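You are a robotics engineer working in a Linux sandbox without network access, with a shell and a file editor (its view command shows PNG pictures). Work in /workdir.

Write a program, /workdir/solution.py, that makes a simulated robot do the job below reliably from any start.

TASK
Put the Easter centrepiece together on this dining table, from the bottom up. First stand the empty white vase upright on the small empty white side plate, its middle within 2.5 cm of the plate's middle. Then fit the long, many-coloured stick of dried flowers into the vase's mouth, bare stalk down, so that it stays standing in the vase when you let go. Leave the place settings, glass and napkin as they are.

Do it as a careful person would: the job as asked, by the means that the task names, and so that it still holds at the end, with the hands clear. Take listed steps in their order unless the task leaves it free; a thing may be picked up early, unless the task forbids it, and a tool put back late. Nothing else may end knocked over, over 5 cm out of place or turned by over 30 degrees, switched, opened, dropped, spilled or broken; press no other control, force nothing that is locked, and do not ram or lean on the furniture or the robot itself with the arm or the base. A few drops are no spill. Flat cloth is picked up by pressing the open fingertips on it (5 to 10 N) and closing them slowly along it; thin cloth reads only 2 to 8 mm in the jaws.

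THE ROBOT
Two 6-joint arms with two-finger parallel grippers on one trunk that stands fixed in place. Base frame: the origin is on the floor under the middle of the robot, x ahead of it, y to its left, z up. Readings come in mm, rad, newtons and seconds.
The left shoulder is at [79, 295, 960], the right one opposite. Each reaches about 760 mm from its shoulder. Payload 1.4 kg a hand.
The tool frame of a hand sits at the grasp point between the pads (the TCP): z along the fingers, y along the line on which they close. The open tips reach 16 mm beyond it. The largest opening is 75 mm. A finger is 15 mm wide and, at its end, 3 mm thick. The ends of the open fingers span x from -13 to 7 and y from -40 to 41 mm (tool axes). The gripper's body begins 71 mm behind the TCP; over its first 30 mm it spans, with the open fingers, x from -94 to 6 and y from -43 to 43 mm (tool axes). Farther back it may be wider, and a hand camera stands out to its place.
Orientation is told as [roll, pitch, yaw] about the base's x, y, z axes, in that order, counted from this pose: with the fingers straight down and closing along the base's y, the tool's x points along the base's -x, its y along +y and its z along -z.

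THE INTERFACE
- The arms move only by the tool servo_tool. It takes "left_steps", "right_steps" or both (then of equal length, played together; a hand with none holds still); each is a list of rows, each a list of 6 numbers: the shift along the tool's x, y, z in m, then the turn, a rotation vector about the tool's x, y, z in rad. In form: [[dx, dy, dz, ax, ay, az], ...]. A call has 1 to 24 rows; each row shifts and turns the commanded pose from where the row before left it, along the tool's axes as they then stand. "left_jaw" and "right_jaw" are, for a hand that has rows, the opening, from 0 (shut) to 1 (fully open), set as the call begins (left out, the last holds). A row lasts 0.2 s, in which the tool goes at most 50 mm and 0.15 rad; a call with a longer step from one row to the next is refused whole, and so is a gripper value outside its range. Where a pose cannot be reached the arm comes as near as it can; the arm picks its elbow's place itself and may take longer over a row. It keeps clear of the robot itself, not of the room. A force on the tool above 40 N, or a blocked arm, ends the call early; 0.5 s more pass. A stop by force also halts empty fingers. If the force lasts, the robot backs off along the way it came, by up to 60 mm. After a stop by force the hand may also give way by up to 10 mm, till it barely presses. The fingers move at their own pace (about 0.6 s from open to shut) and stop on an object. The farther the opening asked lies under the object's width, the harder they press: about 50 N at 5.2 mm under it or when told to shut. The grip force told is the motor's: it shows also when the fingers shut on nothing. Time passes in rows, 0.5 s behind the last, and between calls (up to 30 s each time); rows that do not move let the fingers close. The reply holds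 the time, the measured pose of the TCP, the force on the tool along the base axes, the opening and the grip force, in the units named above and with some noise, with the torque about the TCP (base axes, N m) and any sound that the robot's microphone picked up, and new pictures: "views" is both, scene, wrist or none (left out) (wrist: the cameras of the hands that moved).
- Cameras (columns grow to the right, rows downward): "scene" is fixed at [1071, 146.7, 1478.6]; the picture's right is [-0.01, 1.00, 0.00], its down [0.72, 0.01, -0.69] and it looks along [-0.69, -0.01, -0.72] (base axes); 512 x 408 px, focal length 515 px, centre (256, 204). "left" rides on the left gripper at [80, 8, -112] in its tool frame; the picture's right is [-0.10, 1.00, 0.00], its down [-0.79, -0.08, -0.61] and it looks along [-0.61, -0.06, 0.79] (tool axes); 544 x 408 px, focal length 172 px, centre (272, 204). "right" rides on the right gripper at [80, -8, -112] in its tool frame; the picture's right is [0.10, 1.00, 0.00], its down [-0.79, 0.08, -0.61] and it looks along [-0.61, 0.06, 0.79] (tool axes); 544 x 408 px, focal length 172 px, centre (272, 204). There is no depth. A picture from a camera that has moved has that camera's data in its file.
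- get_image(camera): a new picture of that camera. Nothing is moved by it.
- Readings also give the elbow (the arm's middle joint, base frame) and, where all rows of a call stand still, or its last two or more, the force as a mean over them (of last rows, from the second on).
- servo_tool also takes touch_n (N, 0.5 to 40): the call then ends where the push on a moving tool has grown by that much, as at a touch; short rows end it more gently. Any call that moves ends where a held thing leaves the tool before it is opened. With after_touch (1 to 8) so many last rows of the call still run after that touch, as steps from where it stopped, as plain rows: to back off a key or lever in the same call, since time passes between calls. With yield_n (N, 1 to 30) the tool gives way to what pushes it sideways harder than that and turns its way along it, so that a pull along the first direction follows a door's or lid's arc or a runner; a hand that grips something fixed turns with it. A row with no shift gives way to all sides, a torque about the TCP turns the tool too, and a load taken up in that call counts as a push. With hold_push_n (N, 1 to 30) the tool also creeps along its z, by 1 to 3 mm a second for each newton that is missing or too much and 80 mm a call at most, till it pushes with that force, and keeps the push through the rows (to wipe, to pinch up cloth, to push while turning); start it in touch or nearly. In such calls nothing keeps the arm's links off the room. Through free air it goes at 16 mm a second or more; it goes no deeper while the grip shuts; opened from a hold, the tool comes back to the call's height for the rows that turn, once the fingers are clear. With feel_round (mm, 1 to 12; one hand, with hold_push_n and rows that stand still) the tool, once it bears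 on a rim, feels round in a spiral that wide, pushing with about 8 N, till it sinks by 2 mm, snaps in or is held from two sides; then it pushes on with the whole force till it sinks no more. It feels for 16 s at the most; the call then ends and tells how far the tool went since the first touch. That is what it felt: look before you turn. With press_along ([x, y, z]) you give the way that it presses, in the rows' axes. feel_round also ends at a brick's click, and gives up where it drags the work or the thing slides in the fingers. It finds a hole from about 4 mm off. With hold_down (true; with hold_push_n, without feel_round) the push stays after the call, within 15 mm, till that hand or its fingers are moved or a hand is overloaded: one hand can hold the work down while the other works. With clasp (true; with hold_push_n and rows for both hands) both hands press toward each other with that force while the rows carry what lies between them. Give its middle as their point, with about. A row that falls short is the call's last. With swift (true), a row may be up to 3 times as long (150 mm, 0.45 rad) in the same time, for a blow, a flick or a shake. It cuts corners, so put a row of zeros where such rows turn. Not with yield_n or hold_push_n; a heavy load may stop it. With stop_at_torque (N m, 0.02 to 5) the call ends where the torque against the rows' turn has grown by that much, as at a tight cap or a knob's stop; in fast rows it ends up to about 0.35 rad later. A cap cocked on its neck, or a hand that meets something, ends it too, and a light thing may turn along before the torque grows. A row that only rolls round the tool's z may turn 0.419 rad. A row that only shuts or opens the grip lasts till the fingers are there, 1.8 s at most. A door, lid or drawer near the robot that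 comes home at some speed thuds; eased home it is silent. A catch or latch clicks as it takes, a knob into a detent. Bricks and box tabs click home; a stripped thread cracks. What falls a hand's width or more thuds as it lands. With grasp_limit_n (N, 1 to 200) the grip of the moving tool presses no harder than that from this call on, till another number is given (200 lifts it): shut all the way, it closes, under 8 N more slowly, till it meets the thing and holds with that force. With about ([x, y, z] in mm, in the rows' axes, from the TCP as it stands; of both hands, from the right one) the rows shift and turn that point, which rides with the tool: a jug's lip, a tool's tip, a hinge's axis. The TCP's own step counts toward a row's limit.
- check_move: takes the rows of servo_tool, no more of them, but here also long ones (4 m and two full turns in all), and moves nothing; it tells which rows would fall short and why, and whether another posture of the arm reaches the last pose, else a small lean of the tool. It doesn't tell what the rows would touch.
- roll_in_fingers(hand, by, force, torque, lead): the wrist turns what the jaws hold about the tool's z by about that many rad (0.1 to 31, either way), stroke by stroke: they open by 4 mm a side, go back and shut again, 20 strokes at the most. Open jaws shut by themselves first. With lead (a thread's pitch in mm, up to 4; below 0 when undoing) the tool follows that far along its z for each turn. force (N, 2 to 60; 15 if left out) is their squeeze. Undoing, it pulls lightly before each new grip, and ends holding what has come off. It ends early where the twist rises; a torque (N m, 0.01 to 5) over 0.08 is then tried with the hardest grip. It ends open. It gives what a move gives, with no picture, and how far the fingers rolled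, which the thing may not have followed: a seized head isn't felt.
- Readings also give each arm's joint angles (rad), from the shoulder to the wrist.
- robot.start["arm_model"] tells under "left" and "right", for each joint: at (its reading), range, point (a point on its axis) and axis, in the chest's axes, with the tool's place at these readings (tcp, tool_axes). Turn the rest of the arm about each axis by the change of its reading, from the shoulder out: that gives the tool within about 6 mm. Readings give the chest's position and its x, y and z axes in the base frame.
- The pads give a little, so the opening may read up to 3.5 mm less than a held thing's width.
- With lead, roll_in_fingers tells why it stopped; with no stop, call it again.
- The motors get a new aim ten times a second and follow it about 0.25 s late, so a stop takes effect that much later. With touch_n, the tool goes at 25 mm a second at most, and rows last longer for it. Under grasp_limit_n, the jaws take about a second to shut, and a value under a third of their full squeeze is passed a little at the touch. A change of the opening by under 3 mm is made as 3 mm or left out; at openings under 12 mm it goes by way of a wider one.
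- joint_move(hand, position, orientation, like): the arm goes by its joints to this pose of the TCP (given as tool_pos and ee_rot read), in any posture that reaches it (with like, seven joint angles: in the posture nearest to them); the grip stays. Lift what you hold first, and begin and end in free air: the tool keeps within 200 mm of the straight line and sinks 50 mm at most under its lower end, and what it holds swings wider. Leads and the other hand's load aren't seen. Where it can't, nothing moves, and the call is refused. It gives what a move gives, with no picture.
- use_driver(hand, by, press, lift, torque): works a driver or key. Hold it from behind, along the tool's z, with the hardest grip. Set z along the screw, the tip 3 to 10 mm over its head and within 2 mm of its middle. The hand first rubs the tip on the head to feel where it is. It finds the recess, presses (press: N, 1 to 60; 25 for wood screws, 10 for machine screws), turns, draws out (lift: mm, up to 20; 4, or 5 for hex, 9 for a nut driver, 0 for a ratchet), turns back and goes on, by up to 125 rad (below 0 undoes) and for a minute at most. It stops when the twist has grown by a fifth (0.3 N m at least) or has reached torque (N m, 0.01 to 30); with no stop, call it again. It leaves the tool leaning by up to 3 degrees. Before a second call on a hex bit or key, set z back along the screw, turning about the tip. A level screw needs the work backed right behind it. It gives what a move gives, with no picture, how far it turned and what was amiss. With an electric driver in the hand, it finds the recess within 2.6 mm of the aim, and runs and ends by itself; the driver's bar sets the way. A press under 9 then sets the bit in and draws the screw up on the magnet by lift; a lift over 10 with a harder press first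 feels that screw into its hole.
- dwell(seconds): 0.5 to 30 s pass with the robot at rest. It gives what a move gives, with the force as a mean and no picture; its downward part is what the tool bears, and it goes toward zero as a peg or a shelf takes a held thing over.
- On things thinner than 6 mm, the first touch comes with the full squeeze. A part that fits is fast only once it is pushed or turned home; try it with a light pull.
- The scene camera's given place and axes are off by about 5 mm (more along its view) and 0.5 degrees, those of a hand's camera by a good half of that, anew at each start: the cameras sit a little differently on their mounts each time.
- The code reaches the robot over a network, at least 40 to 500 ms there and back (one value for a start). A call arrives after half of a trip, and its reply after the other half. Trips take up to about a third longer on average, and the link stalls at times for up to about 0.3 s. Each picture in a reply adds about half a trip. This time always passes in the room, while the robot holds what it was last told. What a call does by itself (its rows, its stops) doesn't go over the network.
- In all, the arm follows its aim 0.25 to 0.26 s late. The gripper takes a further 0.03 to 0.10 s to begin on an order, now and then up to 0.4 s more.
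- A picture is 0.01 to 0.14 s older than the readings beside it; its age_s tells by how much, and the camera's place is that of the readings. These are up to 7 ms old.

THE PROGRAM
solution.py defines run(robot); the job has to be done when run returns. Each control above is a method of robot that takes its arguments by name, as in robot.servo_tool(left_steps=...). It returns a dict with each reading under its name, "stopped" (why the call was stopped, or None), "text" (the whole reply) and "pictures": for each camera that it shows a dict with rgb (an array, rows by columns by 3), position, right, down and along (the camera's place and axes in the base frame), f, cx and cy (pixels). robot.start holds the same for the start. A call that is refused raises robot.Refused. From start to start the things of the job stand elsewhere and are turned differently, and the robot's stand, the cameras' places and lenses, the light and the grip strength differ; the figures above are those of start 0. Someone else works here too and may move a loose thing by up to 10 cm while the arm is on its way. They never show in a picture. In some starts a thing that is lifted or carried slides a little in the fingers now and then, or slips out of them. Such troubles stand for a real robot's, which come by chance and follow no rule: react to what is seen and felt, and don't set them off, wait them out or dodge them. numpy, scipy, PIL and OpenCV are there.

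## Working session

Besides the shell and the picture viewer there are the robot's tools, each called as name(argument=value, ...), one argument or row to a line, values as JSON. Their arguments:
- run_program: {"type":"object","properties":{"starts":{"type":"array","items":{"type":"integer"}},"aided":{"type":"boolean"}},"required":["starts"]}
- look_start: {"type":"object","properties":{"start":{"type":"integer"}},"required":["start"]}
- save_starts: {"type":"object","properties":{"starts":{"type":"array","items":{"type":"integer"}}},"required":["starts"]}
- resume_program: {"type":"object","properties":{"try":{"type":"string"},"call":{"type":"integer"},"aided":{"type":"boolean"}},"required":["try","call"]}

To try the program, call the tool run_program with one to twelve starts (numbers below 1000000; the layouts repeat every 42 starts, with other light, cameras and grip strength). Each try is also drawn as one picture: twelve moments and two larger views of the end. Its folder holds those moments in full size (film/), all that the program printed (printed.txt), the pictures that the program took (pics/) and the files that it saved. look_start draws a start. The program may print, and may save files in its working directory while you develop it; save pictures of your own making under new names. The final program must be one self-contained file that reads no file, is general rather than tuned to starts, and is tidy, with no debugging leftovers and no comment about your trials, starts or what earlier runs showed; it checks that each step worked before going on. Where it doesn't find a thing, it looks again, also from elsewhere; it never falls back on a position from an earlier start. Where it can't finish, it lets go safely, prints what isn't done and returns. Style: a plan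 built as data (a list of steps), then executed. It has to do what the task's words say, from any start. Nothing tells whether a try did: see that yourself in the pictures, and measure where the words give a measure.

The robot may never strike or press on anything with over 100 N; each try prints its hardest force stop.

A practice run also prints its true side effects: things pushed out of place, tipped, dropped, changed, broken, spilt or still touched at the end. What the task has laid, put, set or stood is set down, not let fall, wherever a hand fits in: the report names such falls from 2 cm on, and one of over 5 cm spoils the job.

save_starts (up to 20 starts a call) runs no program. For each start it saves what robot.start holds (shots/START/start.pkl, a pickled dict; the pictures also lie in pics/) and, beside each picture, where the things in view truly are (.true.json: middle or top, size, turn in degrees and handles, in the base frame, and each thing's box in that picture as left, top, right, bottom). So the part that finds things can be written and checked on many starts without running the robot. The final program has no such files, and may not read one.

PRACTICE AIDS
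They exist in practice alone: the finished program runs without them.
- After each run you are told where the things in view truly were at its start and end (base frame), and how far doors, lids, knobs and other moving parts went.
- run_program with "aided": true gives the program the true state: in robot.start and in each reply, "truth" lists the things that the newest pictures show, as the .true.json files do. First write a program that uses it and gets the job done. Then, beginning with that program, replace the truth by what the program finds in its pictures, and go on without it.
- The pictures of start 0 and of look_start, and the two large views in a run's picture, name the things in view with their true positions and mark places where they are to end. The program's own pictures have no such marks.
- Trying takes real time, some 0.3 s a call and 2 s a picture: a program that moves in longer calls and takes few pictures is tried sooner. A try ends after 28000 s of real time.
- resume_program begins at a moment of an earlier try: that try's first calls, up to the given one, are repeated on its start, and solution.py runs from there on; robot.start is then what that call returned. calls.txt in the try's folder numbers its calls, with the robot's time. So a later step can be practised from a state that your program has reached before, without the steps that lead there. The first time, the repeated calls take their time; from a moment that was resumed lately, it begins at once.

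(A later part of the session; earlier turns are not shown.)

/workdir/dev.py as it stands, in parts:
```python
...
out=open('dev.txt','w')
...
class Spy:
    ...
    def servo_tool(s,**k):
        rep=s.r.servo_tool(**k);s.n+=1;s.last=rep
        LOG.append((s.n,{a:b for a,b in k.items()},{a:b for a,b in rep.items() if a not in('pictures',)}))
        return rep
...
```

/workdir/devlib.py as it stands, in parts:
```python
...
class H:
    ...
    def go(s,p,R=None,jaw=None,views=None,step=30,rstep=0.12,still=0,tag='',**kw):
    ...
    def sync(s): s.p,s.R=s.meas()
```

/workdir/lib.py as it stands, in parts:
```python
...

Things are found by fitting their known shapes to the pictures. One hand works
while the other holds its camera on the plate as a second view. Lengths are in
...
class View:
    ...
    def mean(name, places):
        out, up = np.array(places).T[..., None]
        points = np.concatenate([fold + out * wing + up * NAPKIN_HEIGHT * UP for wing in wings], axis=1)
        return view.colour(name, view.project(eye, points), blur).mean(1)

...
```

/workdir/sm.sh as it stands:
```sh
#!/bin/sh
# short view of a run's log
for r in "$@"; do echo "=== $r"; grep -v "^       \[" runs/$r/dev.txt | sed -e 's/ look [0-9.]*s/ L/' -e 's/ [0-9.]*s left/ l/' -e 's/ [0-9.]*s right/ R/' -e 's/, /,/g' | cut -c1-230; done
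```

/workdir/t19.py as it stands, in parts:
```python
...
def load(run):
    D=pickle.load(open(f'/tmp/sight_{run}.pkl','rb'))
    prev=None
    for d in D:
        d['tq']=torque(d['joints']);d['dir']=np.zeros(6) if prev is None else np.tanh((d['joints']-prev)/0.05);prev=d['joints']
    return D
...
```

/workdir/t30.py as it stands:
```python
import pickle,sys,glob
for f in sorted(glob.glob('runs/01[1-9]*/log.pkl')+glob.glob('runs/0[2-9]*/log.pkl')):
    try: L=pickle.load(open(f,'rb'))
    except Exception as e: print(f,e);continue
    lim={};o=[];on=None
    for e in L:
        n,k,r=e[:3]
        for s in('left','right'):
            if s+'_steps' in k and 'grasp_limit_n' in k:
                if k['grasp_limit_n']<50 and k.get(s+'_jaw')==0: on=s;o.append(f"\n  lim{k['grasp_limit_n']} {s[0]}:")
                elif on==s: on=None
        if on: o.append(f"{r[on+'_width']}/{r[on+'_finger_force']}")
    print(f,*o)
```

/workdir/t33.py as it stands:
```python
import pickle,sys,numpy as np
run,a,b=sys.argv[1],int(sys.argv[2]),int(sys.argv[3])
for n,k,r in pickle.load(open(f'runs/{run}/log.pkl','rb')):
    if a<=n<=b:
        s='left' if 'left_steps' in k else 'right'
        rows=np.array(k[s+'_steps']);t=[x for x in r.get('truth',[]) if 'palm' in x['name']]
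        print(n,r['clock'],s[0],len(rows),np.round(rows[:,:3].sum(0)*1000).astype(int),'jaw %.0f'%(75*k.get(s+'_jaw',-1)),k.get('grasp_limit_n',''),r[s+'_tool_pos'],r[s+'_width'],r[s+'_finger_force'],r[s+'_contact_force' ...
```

```bash
cd /workdir && ./sm.sh 025_start101 | grep -E "straddle|close_on|HELD|===|SETB|release|hold|lift" | cut -c1-200; python3 t30.py | tail -8; python3 t33.py 025_start101 36 98 | cut -c1-170
```

```text
=== 025_start101
#11 t=36 straddle l tcp [626,130,856] miss [1,0,-1] q [-0.32,0.96,1.04,0.4,0.06,0.07] w 52.0 g 0.1 F [-11.1,3.7,-0.4]
       hold [71,45,66] [-0.67,0.0,-0.74] tilt 42
#13 t=40 close_on l tcp [627,133,856] miss [2,2,0] q [-0.32,0.97,1.04,0.41,0.07,0.05] w 7.5 g 56.8 F [3.3,-2.2,3.8]
       HELD [0.51 0.46 0.6 ] [ 0.05 -0.06 -0.01] [-2. -1.  3. -1. -1. -1.] depth 23 w 6.6 tilt 3 [613,176,841] err [-6,5,0] 3 [777.0,904.0]
#16 t=45 lift_vase l tcp [607,134,880] miss [-6,2,-15] q [-0.32,0.89,1.05,0.51,0.06,0.07] w 6.6 g 56.3 F [1.2,0.9,-6.2]
       HELD [0.46 0.47 0.47] [-0.    0.01  0.  ] [-1.  0.  1.  5. -1. -2.] depth 23 w 6.6 tilt 1 [490,-60,859] err [-4,5,1] 1 [797.0,919.0]
#25 t=66 release l tcp [468,-102,858] miss [0,-2,1] q [-0.84,0.95,1.01,0.54,0.28,0.29] w 51.7 g 0.1 F [0.4,-1.6,1.2]
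#37 t=102 straddle l tcp [460,55,781] miss [-2,0,0] q [-0.58,0.99,1.15,0.94,0.33,1.35] w 47.6 g 0.0 F [3.2,-2.5,-2.1]
       hold [-117,0,49] [0.94,0.0,-0.34] tilt 20
#39 t=106 close_on l tcp [461,54,784] miss [-1,-1,2] q [-0.58,0.99,1.13,0.95,0.34,1.35] w 29.1 g 1.3 F [1.1,-1.7,-0.3]
#44 t=115 release l tcp [545,139,782] miss [-1,-2,-1] q [-0.35,1.17,0.81,1.02,0.31,1.11] w 47.9 g 0.1 F [-3.5,0.3,1.9]
#57 t=153 straddle l tcp [541,141,791] miss [0,0,2] q [-0.25,0.91,1.35,0.49,-0.03,1.05] w 47.9 g 0.1 F [3.8,-1.3,-1.7]
       hold [-122,0,36] [0.98,0.0,-0.17] tilt 22
#59 t=158 close_on l tcp [543,140,792] miss [2,-1,3] q [-0.25,0.9,1.36,0.48,-0.03,1.05] w 26.4 g 1.7 F [4.2,-0.2,-0.2]
#64 t=166 release l tcp [605,202,792] miss [0,-2,2] q [-0.1,1.15,0.88,0.73,-0.09,0.92] w 48.3 g 0.1 F [-2.5,-0.2,0.7]
#77 t=205 straddle l tcp [550,144,781] miss [-2,0,1] q [-0.44,1.15,0.93,1.01,0.17,-1.94] w 47.9 g 0.0 F [6.8,-3.7,-1.4]
       hold [202,0,40] [-0.98,0.0,-0.17] tilt 10
#79 t=209 close_on l tcp [549,145,780] miss [-2,0,0] q [-0.44,1.15,0.94,1.0,0.17,-1.94] w 26.2 g 5.1 F [3.6,-1.8,0.4]
       HELD [0.43 0.28 0.36] [ 0.    0.01 -0.01] [-2. -1.  9.  0.  5.  2.] s 205 w 20.7 tilt 91 [574,169,875] err [-9,9,-4] 6 [858.0,900.0]
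#84 t=216 lift_stick l tcp [555,150,889] miss [-2,-2,3] q [-0.44,1.08,0.66,1.34,0.17,-1.94] w 20.7 g 6.2 F [-4.9,2.0,-1.2]
       HELD [0.21 0.13 0.25] [ 0.    0.02 -0.  ] [  4.  -1.  -1. -14.   0.  -1.] s 210 w 20.7 tilt 13 [490,-40,1091] err [-4,11,1] 80 [910.0,1269.0]
       HELD [0.26 0.28 0.24] [ 0.   -0.02 -0.01] [ 1. -1.  1.  1.  0.  0.] s 210 w 20.6 tilt 18 [511,-34,1002] err [-6,12,0] 76 [824.0,1179.0]
#93 t=247 release l tcp [514,-13,963] miss [-1,-1,-1] q [-0.69,0.58,1.56,-0.01,0.5,0.64] w 75.0 g 0.1 F [-1.1,0.3,2.0]
  lim1.5 l: 27.0/4.3 27.0/3.6 27.0/4.2 27.0/4.4 27.0/3.7 
  lim1.5 l: 29.4/1.9 29.4/1.5 29.4/1.5 29.1/1.7 29.4/1.5 
  lim1.5 l: 27.3/0.9 27.3/1.4 22.8/6.0 22.8/5.8 22.8/5.9 
  lim2.5 l: 25.8/4.8 25.8/5.4 28.2/19.8 24.0/6.7 24.0/6.9 24.0/6.5 24.0/6.5 23.7/6.3 23.7/6.2 23.7/6.3 23.7/6.2 23.7/6.2 23.7/6.3 23.7/5.8
runs/025_start101/log.pkl 
  lim1.5 l: 29.1/1.4 29.1/1.3 29.1/1.4 29.1/1.3 29.1/1.7 
  lim1.5 l: 26.4/1.9 26.4/1.7 26.4/1.6 26.4/1.6 26.4/0.8 
  lim2.5 l: 26.2/4.8 26.2/5.1 24.1/8.4 20.7/5.0 20.7/6.4 20.7/5.8 20.7/6.2 20.7/6.2 20.7/6.4 20.7/5.8 20.7/6.9 20.6/5.5 20.6/5.5 20.6/5.4
36 100.4 l 6 [ 9 -2 39] jaw 48  [468.0, 53.4, 777.0] 47.6 0.1 [0.4, -2.3, 4.3]  ([429.0, 12.0, 775.0], -135.0, [760.0, 791.0]) []
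37 102.0 l 4 [ -9  -3 -22] jaw 48  [465.4, 54.8, 780.9] 47.6 0.0 [3.2, -2.5, -2.1]  ([429.0, 12.0, 775.0], -135.0, [760.0, 791.0]) []
38 104.9 l 6 [0 0 0] jaw 0 1.5 [466.7, 54.1, 783.5] 29.1 1.4 [1.3, -2.3, -0.2]  ([429.0, 13.0, 776.0], -135.0, [760.0, 791.0]) []
39 105.9 l 1 [0 0 0] jaw 0  [466.7, 54.1, 783.5] 29.1 1.3 [1.1, -1.7, -0.3]  ([429.0, 13.0, 776.0], -135.0, [760.0, 791.0]) []
40 106.8 l 1 [-1  0 -4] jaw 0  [466.3, 54.5, 784.0] 29.1 1.4 [-0.7, -0.4, -0.5]  ([428.0, 13.0, 776.0], -135.0, [760.0, 792.0]) []
41 111.4 l 19 [-105    5   50] jaw 0  [547.8, 136.4, 784.1] 29.1 1.3 [-13.6, 4.7, 0.1]  ([513.0, 97.0, 776.0], -135.0, [760.0, 791.0]) []
42 112.3 l 1 [ 1 -1  5] jaw 0  [549.2, 136.2, 782.3] 29.1 1.7 [-4.1, 0.9, 2.2]  ([514.0, 97.0, 776.0], -135.0, [760.0, 791.0]) []
43 114.5 l 6 [0 0 0] jaw 48 200 [549.3, 135.9, 781.3] 47.9 0.1 [-3.2, 0.8, 0.1]  ([514.0, 97.0, 776.0], -135.0, [760.0, 791.0]) []
44 115.4 l 1 [0 0 0] jaw 48  [549.3, 135.9, 781.3] 47.9 0.1 [-3.5, 0.3, 1.9]  ([514.0, 97.0, 776.0], -135.0, [760.0, 791.0]) []
45 117.0 l 4 [-12  -1 -54] jaw 48  [545.6, 134.0, 817.7] 47.9 0.1 [4.5, -1.6, -2.4]  ([514.0, 97.0, 776.0], -135.0, [760.0, 791.0]) []
46 118.5 l 4 [ -7   5 -43] jaw 48  [539.2, 128.9, 877.4] 47.9 0.1 [-13.4, 6.8, -2.0]  ([514.0, 97.0, 776.0], -135.0, [760.0, 791.0]) []
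47 119.5 l 1 [0 0 0] jaw -75  [540.0, 128.4, 878.2] 47.9 0.1 [-2.1, 0.6, 0.4]  ([514.0, 97.0, 776.0], -135.0, [760.0, 791.0]) []
48 127.8 l 21 [  41  243 -116] jaw 75  [335.0, 263.7, 947.0] 75.0 0.0 [4.4, -0.7, 1.1]  ([514.0, 97.0, 776.0], -135.0, [760.0, 791.0]) []
49 129.0 l 1 [0 0 0] jaw -75  [335.0, 263.7, 947.0] 75.0 0.2 [3.2, -1.2, 1.1]  ([514.0, 97.0, 776.0], -135.0, [760.0, 791.0]) []
50 137.8 l 20 [ -40 -192  148] jaw 48  [530.3, 143.0, 877.1] 47.9 0.0 [-8.9, 3.0, -1.0]  ([514.0, 97.0, 776.0], -135.0, [760.0, 791.0]) []
51 138.8 l 1 [0 0 0] jaw -75  [530.3, 143.0, 877.2] 47.9 0.1 [-5.7, 2.2, -0.6]  ([514.0, 97.0, 776.0], -135.0, [760.0, 791.0]) []
52 143.8 l 5 [ 9 11 58] jaw 48  [540.3, 138.5, 821.6] 47.9 0.0 [-0.2, 0.9, 2.8]  ([514.0, 97.0, 776.0], -135.0, [760.0, 791.0]) []
53 144.8 l 1 [0 0 0] jaw -75  [540.3, 138.5, 821.8] 47.9 0.1 [0.0, 0.2, 1.0]  ([514.0, 97.0, 776.0], -135.0, [760.0, 791.0]) []
54 148.7 l 2 [2 1 9] jaw 48  [540.5, 136.3, 812.1] 47.9 0.0 [0.2, 0.9, 1.8]  ([514.0, 97.0, 776.0], -135.0, [760.0, 791.0]) []
55 150.7 l 6 [ 3  6 39] jaw 48  [545.5, 134.5, 778.0] 47.9 0.3 [-6.8, 2.5, 4.7]  ([514.0, 97.0, 776.0], -135.0, [760.0, 791.0]) []
56 152.2 l 4 [ -5 -10 -21] jaw 48  [544.3, 135.1, 780.2] 47.9 0.1 [-1.1, 1.6, -1.6]  ([514.0, 97.0, 776.0], -135.0, [760.0, 791.0]) []
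57 153.2 l 1 [-2 -2 -1] jaw 48  [547.6, 134.6, 783.6] 47.9 0.1 [3.8, -1.3, -1.7]  ([514.0, 97.0, 776.0], -135.0, [760.0, 791.0]) []
58 156.5 l 6 [0 0 0] jaw 0 1.5 [549.2, 134.1, 785.2] 26.4 1.9 [3.4, 0.2, 0.2]  ([516.0, 95.0, 776.0], -136.0, [760.0, 792.0]) []
59 157.5 l 1 [0 0 0] jaw 0  [549.2, 134.1, 785.2] 26.4 1.7 [4.2, -0.2, -0.2]  ([516.0, 95.0, 776.0], -136.0, [760.0, 792.0]) []
60 158.4 l 1 [ 1  1 -4] jaw 0  [546.5, 134.7, 786.4] 26.4 1.6 [4.1, -1.2, -1.0]  ([513.0, 96.0, 777.0], -136.0, [760.0, 793.0]) []
61 161.8 l 13 [-84   9  23] jaw 0  [607.8, 194.1, 787.4] 26.4 1.6 [-15.6, 0.5, 1.1]  ([575.0, 156.0, 776.0], -136.0, [759.0, 794.0]) []
62 162.7 l 1 [0 0 5] jaw 0  [610.8, 193.7, 787.3] 26.4 0.8 [4.7, -0.9, 0.3]  ([578.0, 156.0, 776.0], -136.0, [759.0, 793.0]) []
63 164.9 l 6 [0 0 0] jaw 48 200 [610.3, 193.9, 786.3] 48.3 0.2 [-2.8, -0.6, 2.0]  ([577.0, 157.0, 776.0], -136.0, [760.0, 791.0]) []
64 165.8 l 1 [0 0 0] jaw 48  [610.3, 193.9, 786.3] 48.3 0.1 [-2.5, -0.2, 0.7]  ([577.0, 157.0, 776.0], -136.0, [760.0, 791.0]) []
65 167.3 l 4 [ -4 -10 -52] jaw 48  [600.8, 196.5, 822.1] 48.3 0.1 [-5.7, 0.0, -1.3]  ([577.0, 157.0, 776.0], -136.0, [760.0, 791.0]) []
66 168.9 l 4 [ -5 -10 -57] jaw 48  [592.4, 198.8, 875.9] 48.3 0.1 [-8.0, -0.6, -2.6]  ([577.0, 157.0, 776.0], -136.0, [760.0, 791.0]) []
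67 169.8 l 1 [0 0 0] jaw -75  [593.3, 198.8, 877.3] 48.3 0.1 [-1.5, -1.6, -2.1]  ([577.0, 157.0, 776.0], -136.0, [760.0, 791.0]) []
68 177.6 l 20 [  99  133 -187] jaw 75  [381.3, 291.7, 978.3] 75.0 0.1 [3.4, 0.0, 2.1]  ([577.0, 157.0, 776.0], -136.0, [760.0, 791.0]) []
69 178.8 l 1 [0 0 0] jaw -75  [381.3, 291.7, 978.2] 75.0 0.0 [2.7, 0.8, 1.4]  ([577.0, 157.0, 776.0], -136.0, [760.0, 791.0]) []
70 188.2 l 24 [-135   35  112] jaw 48  [523.5, 216.9, 916.0] 47.9 0.0 [-11.5, 2.6, -2.4]  ([577.0, 157.0, 776.0], -136.0, [760.0, 791.0]) []
71 191.2 l 11 [-69  58  40] jaw 48  [552.5, 134.2, 872.2] 47.9 0.0 [-9.7, 4.9, -0.9]  ([577.0, 157.0, 776.0], -136.0, [760.0, 791.0]) []
72 192.1 l 1 [0 0 0] jaw -75  [552.5, 134.2, 872.3] 47.9 0.0 [-6.7, 4.4, -0.9]  ([577.0, 157.0, 776.0], -136.0, [760.0, 791.0]) []
73 196.5 l 4 [-8  4 52] jaw 48  [556.2, 134.4, 825.4] 47.9 0.0 [0.3, -0.4, 2.5]  ([577.0, 157.0, 776.0], -136.0, [760.0, 791.0]) []
74 197.4 l 1 [0 0 0] jaw -75  [555.6, 134.7, 824.7] 47.9 0.0 [0.4, -0.3, 1.4]  ([577.0, 157.0, 776.0], -136.0, [760.0, 791.0]) []
75 201.7 l 2 [4 5 7] jaw 48  [559.3, 133.9, 813.9] 47.9 0.1 [2.8, -1.4, 0.7]  ([577.0, 157.0, 776.0], -136.0, [760.0, 791.0]) []
76 203.8 l 7 [-6  0 44] jaw 48  [561.1, 134.8, 776.0] 47.9 0.1 [-3.9, 1.3, 1.7]  ([577.0, 157.0, 776.0], -136.0, [760.0, 791.0]) []
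77 205.2 l 3 [  5   1 -20] jaw 48  [558.8, 136.6, 781.5] 47.9 0.0 [6.8, -3.7, -1.4]  ([577.0, 157.0, 776.0], -136.0, [760.0, 791.0]) []
78 208.4 l 6 [0 0 0] jaw 0 2.5 [558.3, 137.3, 780.0] 26.2 4.8 [3.5, -1.4, 0.5]  ([577.0, 156.0, 776.0], -136.0, [760.0, 791.0]) []
79 209.3 l 1 [0 0 0] jaw 0  [558.3, 137.3, 780.0] 26.2 5.1 [3.6, -1.8, 0.4]  ([577.0, 156.0, 776.0], -136.0, [760.0, 791.0]) []
80 211.0 l 2 [ 10  -2 -27] jaw 0  [561.2, 140.4, 804.6] 24.1 8.4 [11.6, -6.3, -2.0]  ([581.0, 160.0, 799.0], -136.0, [781.0, 816.0]) []
81 212.7 l 2 [  4  -3 -26] jaw 0  [560.7, 141.0, 830.0] 20.7 5.0 [3.6, -3.5, -1.6]  ([581.0, 160.0, 823.0], -136.0, [802.0, 844.0]) []
82 213.8 l 2 [  4  -3 -26] jaw 0  [559.1, 141.5, 856.3] 20.7 6.4 [-0.3, -1.1, -1.7]  ([581.0, 161.0, 848.0], -136.0, [827.0, 869.0]) []
83 215.0 l 2 [  3  -3 -21] jaw 0  [559.0, 139.8, 888.4] 20.7 5.8 [-6.0, 3.0, -1.0]  ([583.0, 160.0, 879.0], -136.0, [858.0, 900.0]) []
84 215.9 l 1 [0 0 0] jaw -75  [559.0, 139.8, 888.5] 20.7 6.2 [-4.9, 2.0, -1.2]  ([583.0, 160.0, 879.0], -136.0, [858.0, 900.0]) []
85 223.5 l 24 [  40   41 -128] jaw 0  [584.1, 154.0, 1025.5] 20.7 6.2 [-0.3, 0.0, -2.6]  ([579.0, 182.0, 1019.0], -82.0, [964.0, 1075.0]) []
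86 229.0 l 24 [-131  -71 -138] jaw 0  [503.1, -38.8, 1113.6] 20.7 6.4 [-1.2, 1.4, -2.9]  ([494.0, -51.0, 1090.0], 36.0, [910.0, 1269.0]) []
87 230.0 l 1 [0 0 0] jaw -75  [503.0, -38.8, 1113.7] 20.7 5.8 [0.8, -1.9, -0.7]  ([494.0, -51.0, 1090.0], 36.0, [910.0, 1269.0]) []
88 233.6 l 4 [-4 -2 19] jaw 0  [518.8, -38.1, 1119.5] 20.7 6.9 [-4.7, 3.7, -3.7]  ([510.0, -49.0, 1096.0], 39.0, [916.0, 1276.0]) []
89 238.2 l 19 [91 17 42] jaw 0  [526.4, -33.6, 1024.5] 20.6 5.5 [-0.2, 0.1, 1.9]  ([517.0, -46.0, 1002.0], 40.0, [824.0, 1179.0]) []
90 239.1 l 1 [0 0 0] jaw -75  [526.3, -33.6, 1024.6] 20.6 5.5 [-1.4, 0.4, 0.3]  ([517.0, -46.0, 1002.0], 40.0, [824.0, 1179.0]) []
91 244.1 l 10 [57 25 41] jaw 0  [537.2, -22.6, 953.1] 20.6 5.4 [0.0, -0.7, 2.6]  ([525.0, -37.0, 932.0], 41.0, [762.0, 1102.0]) []
92 246.4 l 6 [0 0 0] jaw 75 200 [537.3, -22.5, 952.8] 75.0 0.1 [-0.5, 0.6, 1.8]  ([527.0, -24.0, 924.0], 45.0, [761.0, 1088.0]) []
93 247.3 l 1 [0 0 0] jaw 75  [537.3, -22.5, 952.8] 75.0 0.1 [-1.1, 0.3, 2.0]  ([527.0, -24.0, 924.0], 45.0, [761.0, 1088.0]) []
94 249.5 l 7 [ -4   4 -98] jaw 75  [458.0, -12.5, 997.0] 75.0 0.0 [3.7, -3.6, 1.1]  ([527.0, -24.0, 924.0], 45.0, [761.0, 1088.0]) []
95 250.4 l 1 [0 0 0] jaw -75  [458.0, -12.6, 996.9] 75.0 0.0 [3.1, -2.5, 0.4]  ([527.0, -24.0, 924.0], 45.0, [761.0, 1088.0]) []
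96 257.9 l 20 [-12 282   1] jaw 75  [433.2, 264.4, 936.6] 75.0 0.0 [-2.5, -2.1, 1.4]  ([527.0, -24.0, 924.0], 45.0, [761.0, 1088.0]) []
97 259.5 r 2 [24 22  7] jaw 75  [373.6, -294.7, 932.1] 75.0 0.0 [4.1, -2.3, 0.0]  ([527.0, -24.0, 924.0], 45.0, [761.0, 1088.0]) []
98 260.4 l 1 [0 0 0] jaw -75  [432.3, 264.3, 936.6] 75.0 0.1 [-2.0, -1.9, 1.3]  ([527.0, -24.0, 924.0], 45.0, [761.0, 1088.0]) []
```

```bash
cd /workdir && cat devlib.py; cat > solution.py <<'EOF'
import devlib
def run(robot):
    print(robot.start['left_width'],robot.start['left_finger_force'])
EOF
sed -i '1i import sys;sys.path.insert(0,"/workdir")' solution.py; python3 t30.py | tail -60 | cut -c1-200
```

```text
import numpy as np,pickle
from scipy.spatial.transform import Rotation as Rot
np.set_printoptions(precision=1,suppress=True,linewidth=170)
R0=np.diag([-1.,1,-1])
def rpy(r,p,y): return Rot.from_euler('xyz',[r,p,y]).as_matrix()@R0
def deg(r,p,y): return rpy(*np.radians([r,p,y]))
class H:
    def __init__(s,robot,side):
        s.robot=robot;s.side=side;s.last=robot.start;s.p,s.R=s.meas();s.log=[]
    def meas(s,r=None):
        r=r or s.last
        return np.array(r[s.side+'_tool_pos']),rpy(*r[s.side+'_ee_rot'])
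    def rows(s,p,R,step=30,rstep=0.12):
        rv=Rot.from_matrix(s.R.T@R).as_rotvec(); n=max(1,int(np.ceil(max(np.linalg.norm(p-s.p)/step,np.linalg.norm(rv)/rstep))))
        out=[];Rc=s.R
        for i in range(n):
            out.append(list(Rc.T@(p-s.p)/n/1000)+list(rv/n));Rc=Rc@Rot.from_rotvec(rv/n).as_matrix()
        return [[float(x) for x in r] for r in out]
    def go(s,p,R=None,jaw=None,views=None,step=30,rstep=0.12,still=0,tag='',**kw):
        p=np.array(p,float);R=s.R if R is None else R
        rows=s.rows(p,R,step,rstep)+[[0.]*6]*still
        while rows:
            a=dict(kw);a[s.side+'_steps']=rows[:24];rows=rows[24:]
            if jaw is not None:a[s.side+'_jaw']=jaw
            if views and not rows:a['views']=views
            r=s.robot.servo_tool(**a)
            if r['stopped']:break
        s.last=r;s.p,s.R=p,R
        s.report(tag)
        return r
    def report(s,tag=''):
        r=s.last;mp,mR=s.meas()
        print(f"{tag} t={r['clock']:.1f} cmd{s.p} err{mp-s.p} rot{np.degrees(Rot.from_matrix(mR@s.R.T).as_rotvec())} F{r[s.side+'_contact_force']} w={r[s.side+'_width']} g={r[s.side+'_finger_force']} stop={r['stopped']}")
        s.log.append((tag,s.p.copy(),s.R.copy(),r))
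    def sync(s): s.p,s.R=s.meas()
  lim4 l: 25.2/6.1 25.2/6.0 25.2/6.0 24.9/4.8 24.9/4.9 
  lim4 r: 25.2/5.8 25.2/5.8 25.2/5.7 
  lim4 r: 25.2/6.3 25.2/6.1 25.2/6.0 25.2/5.5 
  lim4 l: 26.1/4.0 26.1/3.8 26.1/4.1 26.1/4.1 26.1/4.1 26.1/4.3 26.1/4.3 26.1/3.7 26.1/4.0 26.1/3.9 26.1/3.7 26.1/4.3
runs/017_start3/log.pkl 
  lim3 l: 26.7/4.6 26.7/4.3 
  lim3 l: 28.2/2.4 28.1/2.2 
  lim3 l: 24.8/2.3 24.4/5.9 24.3/6.3 24.3/6.2 7.0/0.0 
  lim3 l: 0.0/1.8 0.0/1.5 0.0/1.9
runs/017_start30/log.pkl 
  lim3 l: 24.6/2.7 24.6/3.4 
  lim3 l: 23.1/5.8 23.1/6.5 23.1/6.0 23.1/6.0 23.1/6.5 23.1/6.1 23.1/6.2 23.1/6.1 23.1/5.4 23.1/6.1 23.1/5.6 23.1/5.7
runs/017_start6/log.pkl 
  lim3 l: 27.3/3.1 27.3/3.4 27.3/4.2 27.3/2.1 27.0/2.6 
  lim3 l: 24.0/4.5 24.0/3.9 24.0/4.0 24.0/4.3 24.0/4.7 
  lim3 l: 27.6/3.4 27.6/3.3 
  lim3 l: 26.7/4.8 26.7/5.2 26.7/4.4 17.1/0.1 
  lim3 l: 0.0/11.7 0.0/11.2 0.0/11.3 
  lim3 r: 24.3/2.7 24.3/3.2 
  lim3 r: 24.9/2.0 24.9/1.9 
  lim3 r: 24.6/2.3 24.6/2.5 
  lim3 r: 24.9/1.9 24.9/1.9 
  lim3 r: 22.5/6.5 22.5/6.1 22.5/6.2 22.5/6.1 22.5/6.4 22.5/6.6 22.5/6.6 22.5/6.0 22.5/6.3 22.5/6.3 22.5/6.0 22.5/5.6
runs/020_start0/log.pkl 
  lim2.5 l: 26.9/3.8 26.9/3.7 26.9/3.5 26.9/4.0 26.9/3.1 26.9/3.4 
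  lim2.5 l: 29.6/9.5 26.9/3.5 26.9/3.8 26.9/4.2 26.9/3.9 26.9/3.8 26.9/4.7 26.9/4.2 26.9/3.7 26.9/3.6 26.9/3.5 26.9/3.8 26.9/3.4 26.9/3.9 26.9/3.8
runs/020_start3/log.pkl 
  lim2.5 l: 23.5/5.3 23.4/5.6 23.4/5.3 23.4/5.5 23.4/5.6 
  lim2.5 l: 23.6/6.1 23.4/6.0 23.3/5.4 23.2/4.6 23.2/5.0 
  lim2.5 l: 22.8/6.2 22.8/6.1 22.8/6.2 22.8/5.8 22.8/6.1 
  lim2.5 l: 24.5/6.4 24.5/6.6 24.5/6.6 24.4/6.0 24.5/5.9 24.5/6.4 24.5/6.1 14.8/0.1 
  lim2.5 l: 0.0/0.1 0.0/0.0 0.0/0.1 
  lim2.5 l: 28.1/4.3 28.1/4.3 28.1/4.4 28.1/4.4 28.1/4.7 28.1/4.1 28.1/5.2 26.8/3.9 26.8/3.2 26.8/3.6 26.8/3.6 26.8/3.6 26.8/3.5 26.7/3.4 26.7/3.2
runs/020_start9/log.pkl 
  lim2.5 l: 27.4/3.4 27.4/2.9 27.4/3.0 27.4/2.5 27.4/3.5 
  lim2.5 l: 24.8/4.1 24.8/3.8 24.8/2.8 24.8/2.7 24.8/2.8 
  lim2.5 l: 23.7/4.1 23.7/4.4 23.7/4.2 23.7/4.4 23.7/4.0 
  lim2.5 l: 25.5/1.7 25.5/1.6 25.5/1.9 25.5/2.6 25.5/2.6 
  lim2.5 l: 21.1/14.4 20.4/5.6 20.4/5.1 20.4/5.4 20.4/6.5 20.4/5.8 20.4/5.9 20.4/6.1 20.4/5.9 20.4/6.4 20.4/5.7 20.4/5.3 
  lim2.5 l: 20.4/5.6 20.4/6.0 20.4/6.0 20.4/5.7 20.4/5.4 20.4/5.8 
  lim2.5 l: 24.8/2.2 24.8/2.2 
  lim2.5 l: 23.7/3.7 23.7/3.5 23.7/3.3 23.7/3.1 23.7/3.2 23.7/2.8 23.7/3.2 23.7/3.0 23.7/3.2 23.7/3.6 23.7/3.4 23.7/3.1 23.7/3.4 23.7/3.4 23.7/2.8
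runs/022_start1/log.pkl 
  lim1.5 l: 29.2/2.1 29.2/1.6 29.2/1.0 29.2/1.5 29.2/0.7 29.2/1.7 
  lim1.5 l: 29.2/1.6 29.2/1.1 29.2/1.4 22.3/6.6 23.1/5.5 
  lim2.5 l: 29.1/4.6 29.1/4.0 29.1/4.8 29.1/5.0 29.1/4.5 29.1/4.5 29.1/5.0 29.1/4.3 29.1/4.4 29.1/3.7 29.1/4.5 29.1/4.2 29.1/3.6 29.1/4.9 29.1/3.9
runs/022_start30/log.pkl 
  lim2.5 l: 26.1/3.9 26.1/4.6 26.1/5.0 26.1/5.1 26.1/5.0 26.1/4.5 26.1/5.2 26.1/4.7 26.1/4.9 26.1/4.4 26.1/4.6 26.1/4.8 26.1/5.0 26.1/4.5 26.1/3.8
runs/022_start6/log.pkl
runs/022_start9/log.pkl 
  lim2.5 l: 26.3/4.7 26.3/5.1 26.3/4.5 26.3/4.4 26.3/4.3 26.3/4.7 26.3/4.4 26.3/4.1 26.3/5.1 26.3/4.4 26.3/4.3 26.3/4.8 26.3/4.2 25.9/4.0
runs/023_start6/log.pkl 
  lim1.5 l: 27.0/4.3 27.0/3.6 27.0/4.2 27.0/4.4 27.0/3.7 
  lim1.5 l: 29.4/1.9 29.4/1.5 29.4/1.5 29.1/1.7 29.4/1.5 
  lim1.5 l: 27.3/0.9 27.3/1.4 22.8/6.0 22.8/5.8 22.8/5.9 
  lim2.5 l: 25.8/4.8 25.8/5.4 28.2/19.8 24.0/6.7 24.0/6.9 24.0/6.5 24.0/6.5 23.7/6.3 23.7/6.2 23.7/6.3 23.7/6.2 23.7/6.2 23.7/6.3 23.7/5.8
runs/025_start101/log.pkl 
  lim1.5 l: 29.1/1.4 29.1/1.3 29.1/1.4 29.1/1.3 29.1/1.7 
  lim1.5 l: 26.4/1.9 26.4/1.7 26.4/1.6 26.4/1.6 26.4/0.8 
  lim2.5 l: 26.2/4.8 26.2/5.1 24.1/8.4 20.7/5.0 20.7/6.4 20.7/5.8 20.7/6.2 20.7/6.2 20.7/6.4 20.7/5.8 20.7/6.9 20.6/5.5 20.6/5.5 20.6/5.4
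```

resume_program(
  try="025_start101",
  call=79,
  aided=true,
)

```text
start 101: the program ran to its end; ended at 209 s after 0 calls; force stops 0; side effects: easter palm is still touched; picture: runs/026_start101/film.png
truly, at the start (base frame, mm): vase middle [633.0, 170.0, 820.0], turned 55.0 degrees; side plate middle [488.0, -64.0, 768.0], turned 135.0 degrees; dried flower palm middle [429.0, 12.0, 775.0], turned -135.0 degrees; tall glass middle [352.0, 76.0, 828.0], turned 135.0 degrees; soup spoon middle [206.0, 223.0, 766.0], turned -42.0 degrees; folded daffodil napkin middle [374.0, 45.0, 837.0], turned -133.0 degrees; boiled egg half middle [395.0, 309.0, 777.0], turned 39.0 degrees; soup plate middle [382.0, 322.0, 784.0], turned 126.0 degrees; glass charger plate middle [382.0, 325.0, 770.0], turned -154.0 degrees; sausage slice middle [386.0, 353.0, 773.0], turned 135.0 degrees; fork middle [490.0, 498.0, 766.0], turned -48.0 degrees
truly, at the end (base frame, mm): vase middle [490.0, -66.0, 824.0], turned 39.0 degrees; side plate middle [488.0, -64.0, 768.0], turned 135.0 degrees; dried flower palm middle [577.0, 156.0, 776.0], turned -136.0 degrees; folded daffodil napkin middle [373.0, 45.0, 837.0], turned -133.0 degrees; tall glass middle [352.0, 76.0, 828.0], turned 135.0 degrees; boiled egg half middle [395.0, 309.0, 777.0], turned 39.0 degrees; soup plate middle [382.0, 322.0, 784.0], turned 126.0 degrees; glass charger plate middle [382.0, 325.0, 770.0], turned -154.0 degrees; sausage slice middle [386.0, 353.0, 773.0], turned 135.0 degrees; sausage slice middle [794.0, -57.0, 773.0], turned 135.0 degrees; glass charger plate middle [792.0, -85.0, 770.0], turned 118.0 degrees; soup plate middle [793.0, -84.0, 784.0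], turned -70.0 degrees; fork middle [682.0, -262.0, 766.0], turned 137.0 degrees; soup spoon middle [206.0, 223.0, 766.0], turned -42.0 degrees; boiled egg half middle [806.0, -100.0, 777.0], turned 43.0 degrees; fork middle [490.0, 498.0, 766.0], turned -48.0 degrees
26.2 5.1
```

```bash
cd /workdir && cat > solution.py <<'EOF'
import sys;sys.path.insert(0,"/workdir")
import pickle,numpy as np
L={n:k for n,k,r in pickle.load(open('/workdir/runs/025_start101/log.pkl','rb'))}
def show(tag,r):
    t=[x for x in r.get('truth',[]) if 'palm' in x['name']]
    print(tag,r['clock'],r['left_tool_pos'],r['left_width'],r['left_finger_force'],r['left_contact_force'],r['stopped'],t and t[0])
def run(robot):
    print(L[80])
    r=robot.servo_tool(**L[80],views='wrist');show(80,r);print(r['text'])
EOF
```

```text
(no output)
```

resume_program(
  try="025_start101",
  call=79,
  aided=true,
)

```text
start 101: the program ran to its end; ended at 211 s after 1 calls; force stops 0; side effects: easter palm broken; easter palm is still touched; picture: runs/027_start101/film.png
truly, at the start (base frame, mm): vase middle [633.0, 170.0, 820.0], turned 55.0 degrees; side plate middle [488.0, -64.0, 768.0], turned 135.0 degrees; dried flower palm middle [429.0, 12.0, 775.0], turned -135.0 degrees; tall glass middle [352.0, 76.0, 828.0], turned 135.0 degrees; soup spoon middle [206.0, 223.0, 766.0], turned -42.0 degrees; folded daffodil napkin middle [374.0, 45.0, 837.0], turned -133.0 degrees; boiled egg half middle [395.0, 309.0, 777.0], turned 39.0 degrees; soup plate middle [382.0, 322.0, 784.0], turned 126.0 degrees; glass charger plate middle [382.0, 325.0, 770.0], turned -154.0 degrees; sausage slice middle [386.0, 353.0, 773.0], turned 135.0 degrees; fork middle [490.0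, 498.0, 766.0], turned -48.0 degrees
truly, at the end (base frame, mm): vase middle [490.0, -66.0, 824.0], turned 39.0 degrees; side plate middle [488.0, -64.0, 768.0], turned 135.0 degrees; dried flower palm middle [581.0, 159.0, 799.0], turned -136.0 degrees; folded daffodil napkin middle [373.0, 45.0, 837.0], turned -133.0 degrees; tall glass middle [352.0, 76.0, 828.0], turned 135.0 degrees; boiled egg half middle [395.0, 309.0, 777.0], turned 39.0 degrees; soup plate middle [382.0, 322.0, 784.0], turned 126.0 degrees; glass charger plate middle [382.0, 325.0, 770.0], turned -154.0 degrees; sausage slice middle [386.0, 353.0, 773.0], turned 135.0 degrees; sausage slice middle [794.0, -57.0, 773.0], turned 135.0 degrees; soup plate middle [793.0, -84.0, 784.0], turned -70.0 degrees; glass charger plate middle [792.0, -85.0, 770.0], turned 118.0 degrees; fork middle [682.0, -262.0, 766.0], turned 137.0 degrees; soup spoon middle [206.0, 223.0, 766.0], turned -42.0 degrees; boiled egg half middle [806.0, -100.0, 777.0], turned 43.0 degrees; fork middle [490.0, 498.0, 766.0], turned -48.0 degrees
{'left_steps': [[0.005336295811249765, -0.0001821066556737319, -0.014442701476485097, -0.005522513412801109, 0.001391973469978937, -0.0011096712535671727], [0.004432303939740651, -0.0013733775264281672, -0.012501262403744039, -0.00019117420768332947, -0.000774790507055128, -6.810736471604322e-06]], 'left_jaw': 0.0}
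80 211.0 [561.1, 140.5, 804.4] 24.3 7.9 [5.1, -4.1, -2.0] None {'name': 'dried flower palm', 'centre': [581.0, 159.0, 799.0], 'size': [358.0, 32.0, 31.0], 'yaw': -136.0, 'tilt': 1, 'foot_top_z': [781.0, 817.0]}
clock: 211.0
left_tool_pos: [561.1, 140.5, 804.4]
left_ee_rot: [-0.079, 0.173, -2.414]
left_contact_force: [5.1, -4.1, -2.0]
left_wrist_torque: [0.04, 0.0, 0.02]
left_width: 24.3
left_finger_force: 7.9
left_joint angles: [0.443, 1.114, 0.0, 0.866, 1.168, 1.759, -1.962]
left_elbow: [292.2, 189.9, 1076.9]
right_tool_pos: [383.4, -323.8, 926.9]
right_ee_rot: [0.511, -0.03, -0.499]
right_contact_force: [2.8, -0.3, 0.2]
right_wrist_torque: [-0.07, 0.06, -0.05]
right_width: 75.0
right_finger_force: 0.1
right_joint angles: [-0.344, 0.26, 0.0, 1.826, 0.939, 1.07, 0.178]
right_elbow: [143.0, -330.1, 1214.8]
left joints allow a turn about the tool's z of: [0.0, -0.524]
chest position: [0.1, -0.1, 960.1]
chest axes: [[1.0, 0.0, 0.0], [0.0, 1.0, 0.0], [0.0, 0.0, 1.0]]
```

```bash
cd /workdir && cat > solution.py <<'EOF'
import sys;sys.path.insert(0,"/workdir")
import pickle,numpy as np
L={n:k for n,k,r in pickle.load(open('/workdir/runs/025_start101/log.pkl','rb'))}
def show(tag,r):
    t=[x for x in r.get('truth',[]) if 'palm' in x['name']]
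    print(tag,r['clock'],r['left_tool_pos'],r['left_width'],r['left_finger_force'],r['left_contact_force'],r['stopped'],t and (t[0]['centre'],t[0]['foot_top_z']))
def run(robot):
    for k in range(3): show('still',robot.servo_tool(left_steps=[[0.]*6],left_jaw=0.0))
    for row in L[80]['left_steps']+L[81]['left_steps']:
        for k in range(4): show('up',robot.servo_tool(left_steps=[[x/4 for x in row]],left_jaw=0.0))
EOF
```

```text
(no output)
```

resume_program(
  try="025_start101",
  call=79,
  aided=true,
)

```text
start 101: the program ran to its end; ended at 227 s after 19 calls; force stops 0; side effects: easter palm is still touched; picture: runs/028_start101/film.png
truly, at the start (base frame, mm): vase middle [633.0, 170.0, 820.0], turned 55.0 degrees; side plate middle [488.0, -64.0, 768.0], turned 135.0 degrees; dried flower palm middle [429.0, 12.0, 775.0], turned -135.0 degrees; tall glass middle [352.0, 76.0, 828.0], turned 135.0 degrees; soup spoon middle [206.0, 223.0, 766.0], turned -42.0 degrees; folded daffodil napkin middle [374.0, 45.0, 837.0], turned -133.0 degrees; boiled egg half middle [395.0, 309.0, 777.0], turned 39.0 degrees; soup plate middle [382.0, 322.0, 784.0], turned 126.0 degrees; glass charger plate middle [382.0, 325.0, 770.0], turned -154.0 degrees; sausage slice middle [386.0, 353.0, 773.0], turned 135.0 degrees; fork middle [490.0, 498.0, 766.0], turned -48.0 degrees
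truly, at the end (base frame, mm): vase middle [490.0, -66.0, 824.0], turned 39.0 degrees; side plate middle [488.0, -64.0, 768.0], turned 135.0 degrees; dried flower palm middle [581.0, 159.0, 823.0], turned -136.0 degrees; folded daffodil napkin middle [373.0, 45.0, 837.0], turned -133.0 degrees; tall glass middle [352.0, 76.0, 828.0], turned 135.0 degrees; boiled egg half middle [395.0, 309.0, 777.0], turned 39.0 degrees; soup plate middle [382.0, 322.0, 784.0], turned 126.0 degrees; glass charger plate middle [382.0, 325.0, 770.0], turned -154.0 degrees; sausage slice middle [386.0, 353.0, 773.0], turned 135.0 degrees; sausage slice middle [794.0, -57.0, 773.0], turned 135.0 degrees; soup plate middle [793.0, -84.0, 784.0], turned -70.0 degrees; glass charger plate middle [792.0, -85.0, 770.0], turned 118.0 degrees; fork middle [682.0, -262.0, 766.0], turned 137.0 degrees; soup spoon middle [206.0, 223.0, 766.0], turned -42.0 degrees; boiled egg half middle [806.0, -100.0, 777.0], turned 43.0 degrees; fork middle [490.0, 498.0, 766.0], turned -48.0 degrees
still 210.3 [558.2, 137.4, 780.1] 26.2 4.6 [3.4, -1.8, -0.8] None ([577.0, 156.0, 776.0], [760.0, 791.0])
still 211.2 [558.2, 137.4, 780.1] 26.2 4.5 [3.0, -3.7, -0.6] None ([577.0, 156.0, 776.0], [760.0, 791.0])
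still 212.2 [558.2, 137.4, 780.1] 26.2 5.1 [3.6, -1.6, -1.2] None ([577.0, 156.0, 776.0], [760.0, 791.0])
up 213.1 [556.9, 137.7, 780.9] 26.2 5.1 [-1.4, 0.9, -0.7] None ([576.0, 157.0, 776.0], [760.0, 792.0])
up 214.1 [558.1, 136.9, 784.9] 26.2 4.9 [-3.2, 1.4, -2.2] None ([578.0, 156.0, 780.0], [764.0, 796.0])
up 215.0 [558.6, 137.1, 787.5] 26.2 5.3 [-0.4, -0.8, -2.7] None ([578.0, 156.0, 782.0], [766.0, 798.0])
up 215.9 [561.4, 137.1, 792.7] 27.5 11.0 [10.2, -6.3, -1.7] None ([581.0, 156.0, 787.0], [771.0, 804.0])
up 216.9 [561.7, 137.4, 796.3] 26.2 4.6 [6.1, -3.7, -1.9] None ([581.0, 156.0, 792.0], [775.0, 808.0])
up 217.8 [560.0, 138.1, 796.9] 26.2 5.2 [2.0, -2.1, -1.5] None ([579.0, 157.0, 792.0], [775.0, 808.0])
up 218.8 [559.4, 138.3, 798.5] 26.2 4.7 [-0.5, -0.4, -2.6] None ([579.0, 158.0, 793.0], [777.0, 809.0])
up 219.8 [561.0, 139.7, 803.4] 26.2 4.5 [-0.5, 0.2, -2.2] None ([581.0, 159.0, 798.0], [782.0, 814.0])
up 220.7 [560.7, 139.6, 805.7] 26.2 5.2 [-2.7, -0.7, -3.3] None ([581.0, 159.0, 800.0], [784.0, 816.0])
up 221.6 [560.7, 139.3, 809.9] 26.2 5.4 [5.2, -2.9, -2.0] None ([581.0, 159.0, 804.0], [788.0, 820.0])
up 222.6 [560.2, 139.8, 812.7] 26.2 4.8 [-1.4, -0.1, -1.6] None ([580.0, 159.0, 807.0], [791.0, 823.0])
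up 223.5 [560.3, 139.7, 815.6] 26.2 5.1 [-0.4, -1.0, -2.5] None ([580.0, 159.0, 810.0], [794.0, 826.0])
up 224.5 [560.9, 139.5, 822.4] 26.2 4.9 [-6.5, 2.8, -1.9] None ([581.0, 158.0, 817.0], [800.0, 833.0])
up 225.4 [560.4, 139.6, 823.3] 26.2 4.9 [3.2, -1.6, -1.6] None ([581.0, 159.0, 817.0], [801.0, 834.0])
up 226.4 [560.4, 139.7, 826.8] 26.2 4.8 [8.5, -5.2, -0.9] None ([581.0, 159.0, 821.0], [804.0, 837.0])
up 227.3 [559.9, 139.6, 829.6] 26.2 4.8 [5.9, -3.3, -2.2] None ([581.0, 159.0, 823.0], [807.0, 839.0])
```

```bash
cd /workdir && cat > solution.py <<'EOF'
import sys;sys.path.insert(0,"/workdir")
import pickle,numpy as np
def show(tag,r):
    print(tag,r['clock'],r['left_width'],r['left_finger_force'],r['stopped'])
    return r
S=[[0.]*6]
def run(robot):
    def jaw(w,n=3,**k):
        r=robot.servo_tool(left_steps=S*n,left_jaw=w/75,**k);r2=robot.servo_tool(left_steps=S,left_jaw=w/75)
        print('ask',round(w,2),k,'->',r['left_width'],r['left_finger_force'],'|',r2['left_width'],r2['left_finger_force']);return r2['left_width']
    w=robot.start['left_width']
    jaw(w-0.5);jaw(w-0.3);jaw(w-0.6);jaw(w);jaw(w+1)
    for d in (0.5,1.0,2.0):
        jaw(w+6);w1=jaw(0,6,grasp_limit_n=1.5);jaw(w1+6);jaw(w1-d,6,grasp_limit_n=4)
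EOF
```

```text
(no output)
```

resume_program(
  try="025_start101",
  call=79,
)

```text
start 101: the program ran to its end; ended at 254 s after 34 calls; force stops 0; side effects: easter palm is still touched; picture: runs/029_start101/film.png
truly, at the start (base frame, mm): vase middle [633.0, 170.0, 820.0], turned 55.0 degrees; side plate middle [488.0, -64.0, 768.0], turned 135.0 degrees; dried flower palm middle [429.0, 12.0, 775.0], turned -135.0 degrees; tall glass middle [352.0, 76.0, 828.0], turned 135.0 degrees; soup spoon middle [206.0, 223.0, 766.0], turned -42.0 degrees; folded daffodil napkin middle [374.0, 45.0, 837.0], turned -133.0 degrees; boiled egg half middle [395.0, 309.0, 777.0], turned 39.0 degrees; soup plate middle [382.0, 322.0, 784.0], turned 126.0 degrees; glass charger plate middle [382.0, 325.0, 770.0], turned -154.0 degrees; sausage slice middle [386.0, 353.0, 773.0], turned 135.0 degrees; fork middle [490.0, 498.0, 766.0], turned -48.0 degrees
truly, at the end (base frame, mm): vase middle [490.0, -66.0, 824.0], turned 39.0 degrees; side plate middle [488.0, -64.0, 768.0], turned 135.0 degrees; dried flower palm middle [578.0, 156.0, 776.0], turned -136.0 degrees; folded daffodil napkin middle [373.0, 45.0, 837.0], turned -133.0 degrees; tall glass middle [352.0, 76.0, 828.0], turned 135.0 degrees; boiled egg half middle [395.0, 309.0, 777.0], turned 39.0 degrees; soup plate middle [382.0, 322.0, 784.0], turned 126.0 degrees; glass charger plate middle [382.0, 325.0, 770.0], turned -154.0 degrees; sausage slice middle [386.0, 353.0, 773.0], turned 135.0 degrees; sausage slice middle [794.0, -57.0, 773.0], turned 135.0 degrees; glass charger plate middle [792.0, -85.0, 770.0], turned 118.0 degrees; soup plate middle [793.0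, -84.0, 784.0], turned -70.0 degrees; fork middle [682.0, -262.0, 766.0], turned 137.0 degrees; soup spoon middle [206.0, 223.0, 766.0], turned -42.0 degrees; boiled egg half middle [806.0, -100.0, 777.0], turned 43.0 degrees; fork middle [490.0, 498.0, 766.0], turned -48.0 degrees
ask 25.7 {} -> 26.2 4.6 | 26.2 4.5
ask 25.9 {} -> 26.2 5.1 | 26.2 4.9
ask 25.6 {} -> 26.2 4.8 | 26.2 4.8
ask 26.2 {} -> 26.2 5.0 | 26.2 4.8
ask 27.2 {} -> 26.2 5.0 | 26.2 4.5
ask 32.2 {} -> 32.1 0.1 | 32.1 0.1
ask 0 {'grasp_limit_n': 1.5} -> 27.0 3.4 | 27.0 3.1
ask 33.0 {} -> 33.2 0.6 | 33.2 0.1
ask 26.5 {'grasp_limit_n': 4} -> 27.0 3.2 | 27.0 3.7
ask 32.2 {} -> 32.0 0.1 | 32.0 0.1
ask 0 {'grasp_limit_n': 1.5} -> 26.9 4.1 | 26.9 3.6
ask 32.9 {} -> 33.0 0.0 | 33.0 0.0
ask 25.9 {'grasp_limit_n': 4} -> 27.5 2.8 | 27.5 2.8
ask 32.2 {} -> 32.6 0.1 | 32.6 0.0
ask 0 {'grasp_limit_n': 1.5} -> 28.9 1.5 | 28.9 1.8
ask 34.9 {} -> 34.9 0.1 | 34.9 0.0
ask 26.9 {'grasp_limit_n': 4} -> 27.0 3.9 | 27.0 3.7
```

```bash
cd /workdir && cat > cyc.py <<'EOF'
"""grip test: close, lift, hold, lower, open; logs width/force and the stick's place against the hand"""
import sys;sys.path.insert(0,"/workdir")
import numpy as np
from devlib import *
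S=[[0.]*6]
def cycles(robot,close,n,step=6,top=36):
    h=H(robot,'left');h.report=lambda tag='':None
    p0=h.p.copy();out=open('cyc.txt','w')
    def st(r):
        t=[x for x in r.get('truth',[]) if 'palm' in x['name']][0]
        return np.array(t['centre'])-r['left_tool_pos'],t['yaw'],t['tilt']
    def f(r,ref):
        d,y,t=st(r);return f"{r['left_width']}/{r['left_finger_force']}"+('' if np.abs(d-ref[0]).max()<2.5 and abs(y-ref[1])<2 and t<2 else f"{np.round(d-ref[0]).astype(int).tolist()}y{y-ref[1]:.0f}t{t}".replace(' ',''))+('!' if r['stopped'] else '')
    for k in range(n):
        robot.servo_tool(left_steps=S*4,left_jaw=44/75,grasp_limit_n=200)
        r=close(robot);ref=st(r);o=[f(r,ref),'|']
        for z in list(range(step,top+1,step))+[top,top]:
            r=h.go(p0+[0,0,z+3],step=50);o.append(f(r,ref))
            if r['stopped']: h.sync();break
        r=h.go(p0+[0,0,-2],step=10);o+=['|',f(r,ref)]
        robot.servo_tool(left_steps=S*4,left_jaw=44/75,grasp_limit_n=200)
        r=robot.servo_tool(left_steps=S,views='wrist')
        im=np.asarray(r['pictures']['left']['rgb'],float);m=(im[...,0]>1.6*im[...,1])&(im[...,2]>1.1*im[...,1])&(im[...,0]>30)
        print(k,*o,'magenta',m.sum(),round(im[...,0][m].mean()),file=out);out.flush()
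def limit(n):
    def close(robot):
        robot.servo_tool(left_steps=S*6,left_jaw=0.0,grasp_limit_n=n);return robot.servo_tool(left_steps=S)
    return close
EOF
cat > solution.py <<'EOF'
import sys;sys.path.insert(0,"/workdir")
import cyc
def run(robot): cyc.cycles(robot,cyc.limit(2.5),10)
EOF
```

```text
(no output)
```

resume_program(
  try="025_start101",
  call=79,
  aided=true,
)

```text
start 101: the program ran to its end; ended at 389 s after 140 calls; force stops 0; side effects: easter palm broken; picture: runs/030_start101/film.png
truly, at the start (base frame, mm): vase middle [633.0, 170.0, 820.0], turned 55.0 degrees; side plate middle [488.0, -64.0, 768.0], turned 135.0 degrees; dried flower palm middle [429.0, 12.0, 775.0], turned -135.0 degrees; tall glass middle [352.0, 76.0, 828.0], turned 135.0 degrees; soup spoon middle [206.0, 223.0, 766.0], turned -42.0 degrees; folded daffodil napkin middle [374.0, 45.0, 837.0], turned -133.0 degrees; boiled egg half middle [395.0, 309.0, 777.0], turned 39.0 degrees; soup plate middle [382.0, 322.0, 784.0], turned 126.0 degrees; glass charger plate middle [382.0, 325.0, 770.0], turned -154.0 degrees; sausage slice middle [386.0, 353.0, 773.0], turned 135.0 degrees; fork middle [490.0, 498.0, 766.0], turned -48.0 degrees
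truly, at the end (base frame, mm): vase middle [490.0, -66.0, 824.0], turned 39.0 degrees; side plate middle [488.0, -64.0, 768.0], turned 135.0 degrees; dried flower palm middle [581.0, 159.0, 776.0], turned -136.0 degrees; folded daffodil napkin middle [373.0, 45.0, 837.0], turned -133.0 degrees; tall glass middle [352.0, 76.0, 828.0], turned 135.0 degrees; boiled egg half middle [395.0, 309.0, 777.0], turned 39.0 degrees; soup plate middle [382.0, 322.0, 784.0], turned 126.0 degrees; glass charger plate middle [382.0, 325.0, 770.0], turned -154.0 degrees; sausage slice middle [386.0, 353.0, 773.0], turned 135.0 degrees; sausage slice middle [794.0, -57.0, 773.0], turned 135.0 degrees; glass charger plate middle [792.0, -85.0, 770.0], turned 118.0 degrees; soup plate middle [793.0, -84.0, 784.0], turned -70.0 degrees; fork middle [682.0, -262.0, 766.0], turned 137.0 degrees; soup spoon middle [206.0, 223.0, 766.0], turned -42.0 degrees; boiled egg half middle [806.0, -100.0, 777.0], turned 43.0 degrees; fork middle [490.0, 498.0, 766.0], turned -48.0 degrees
```

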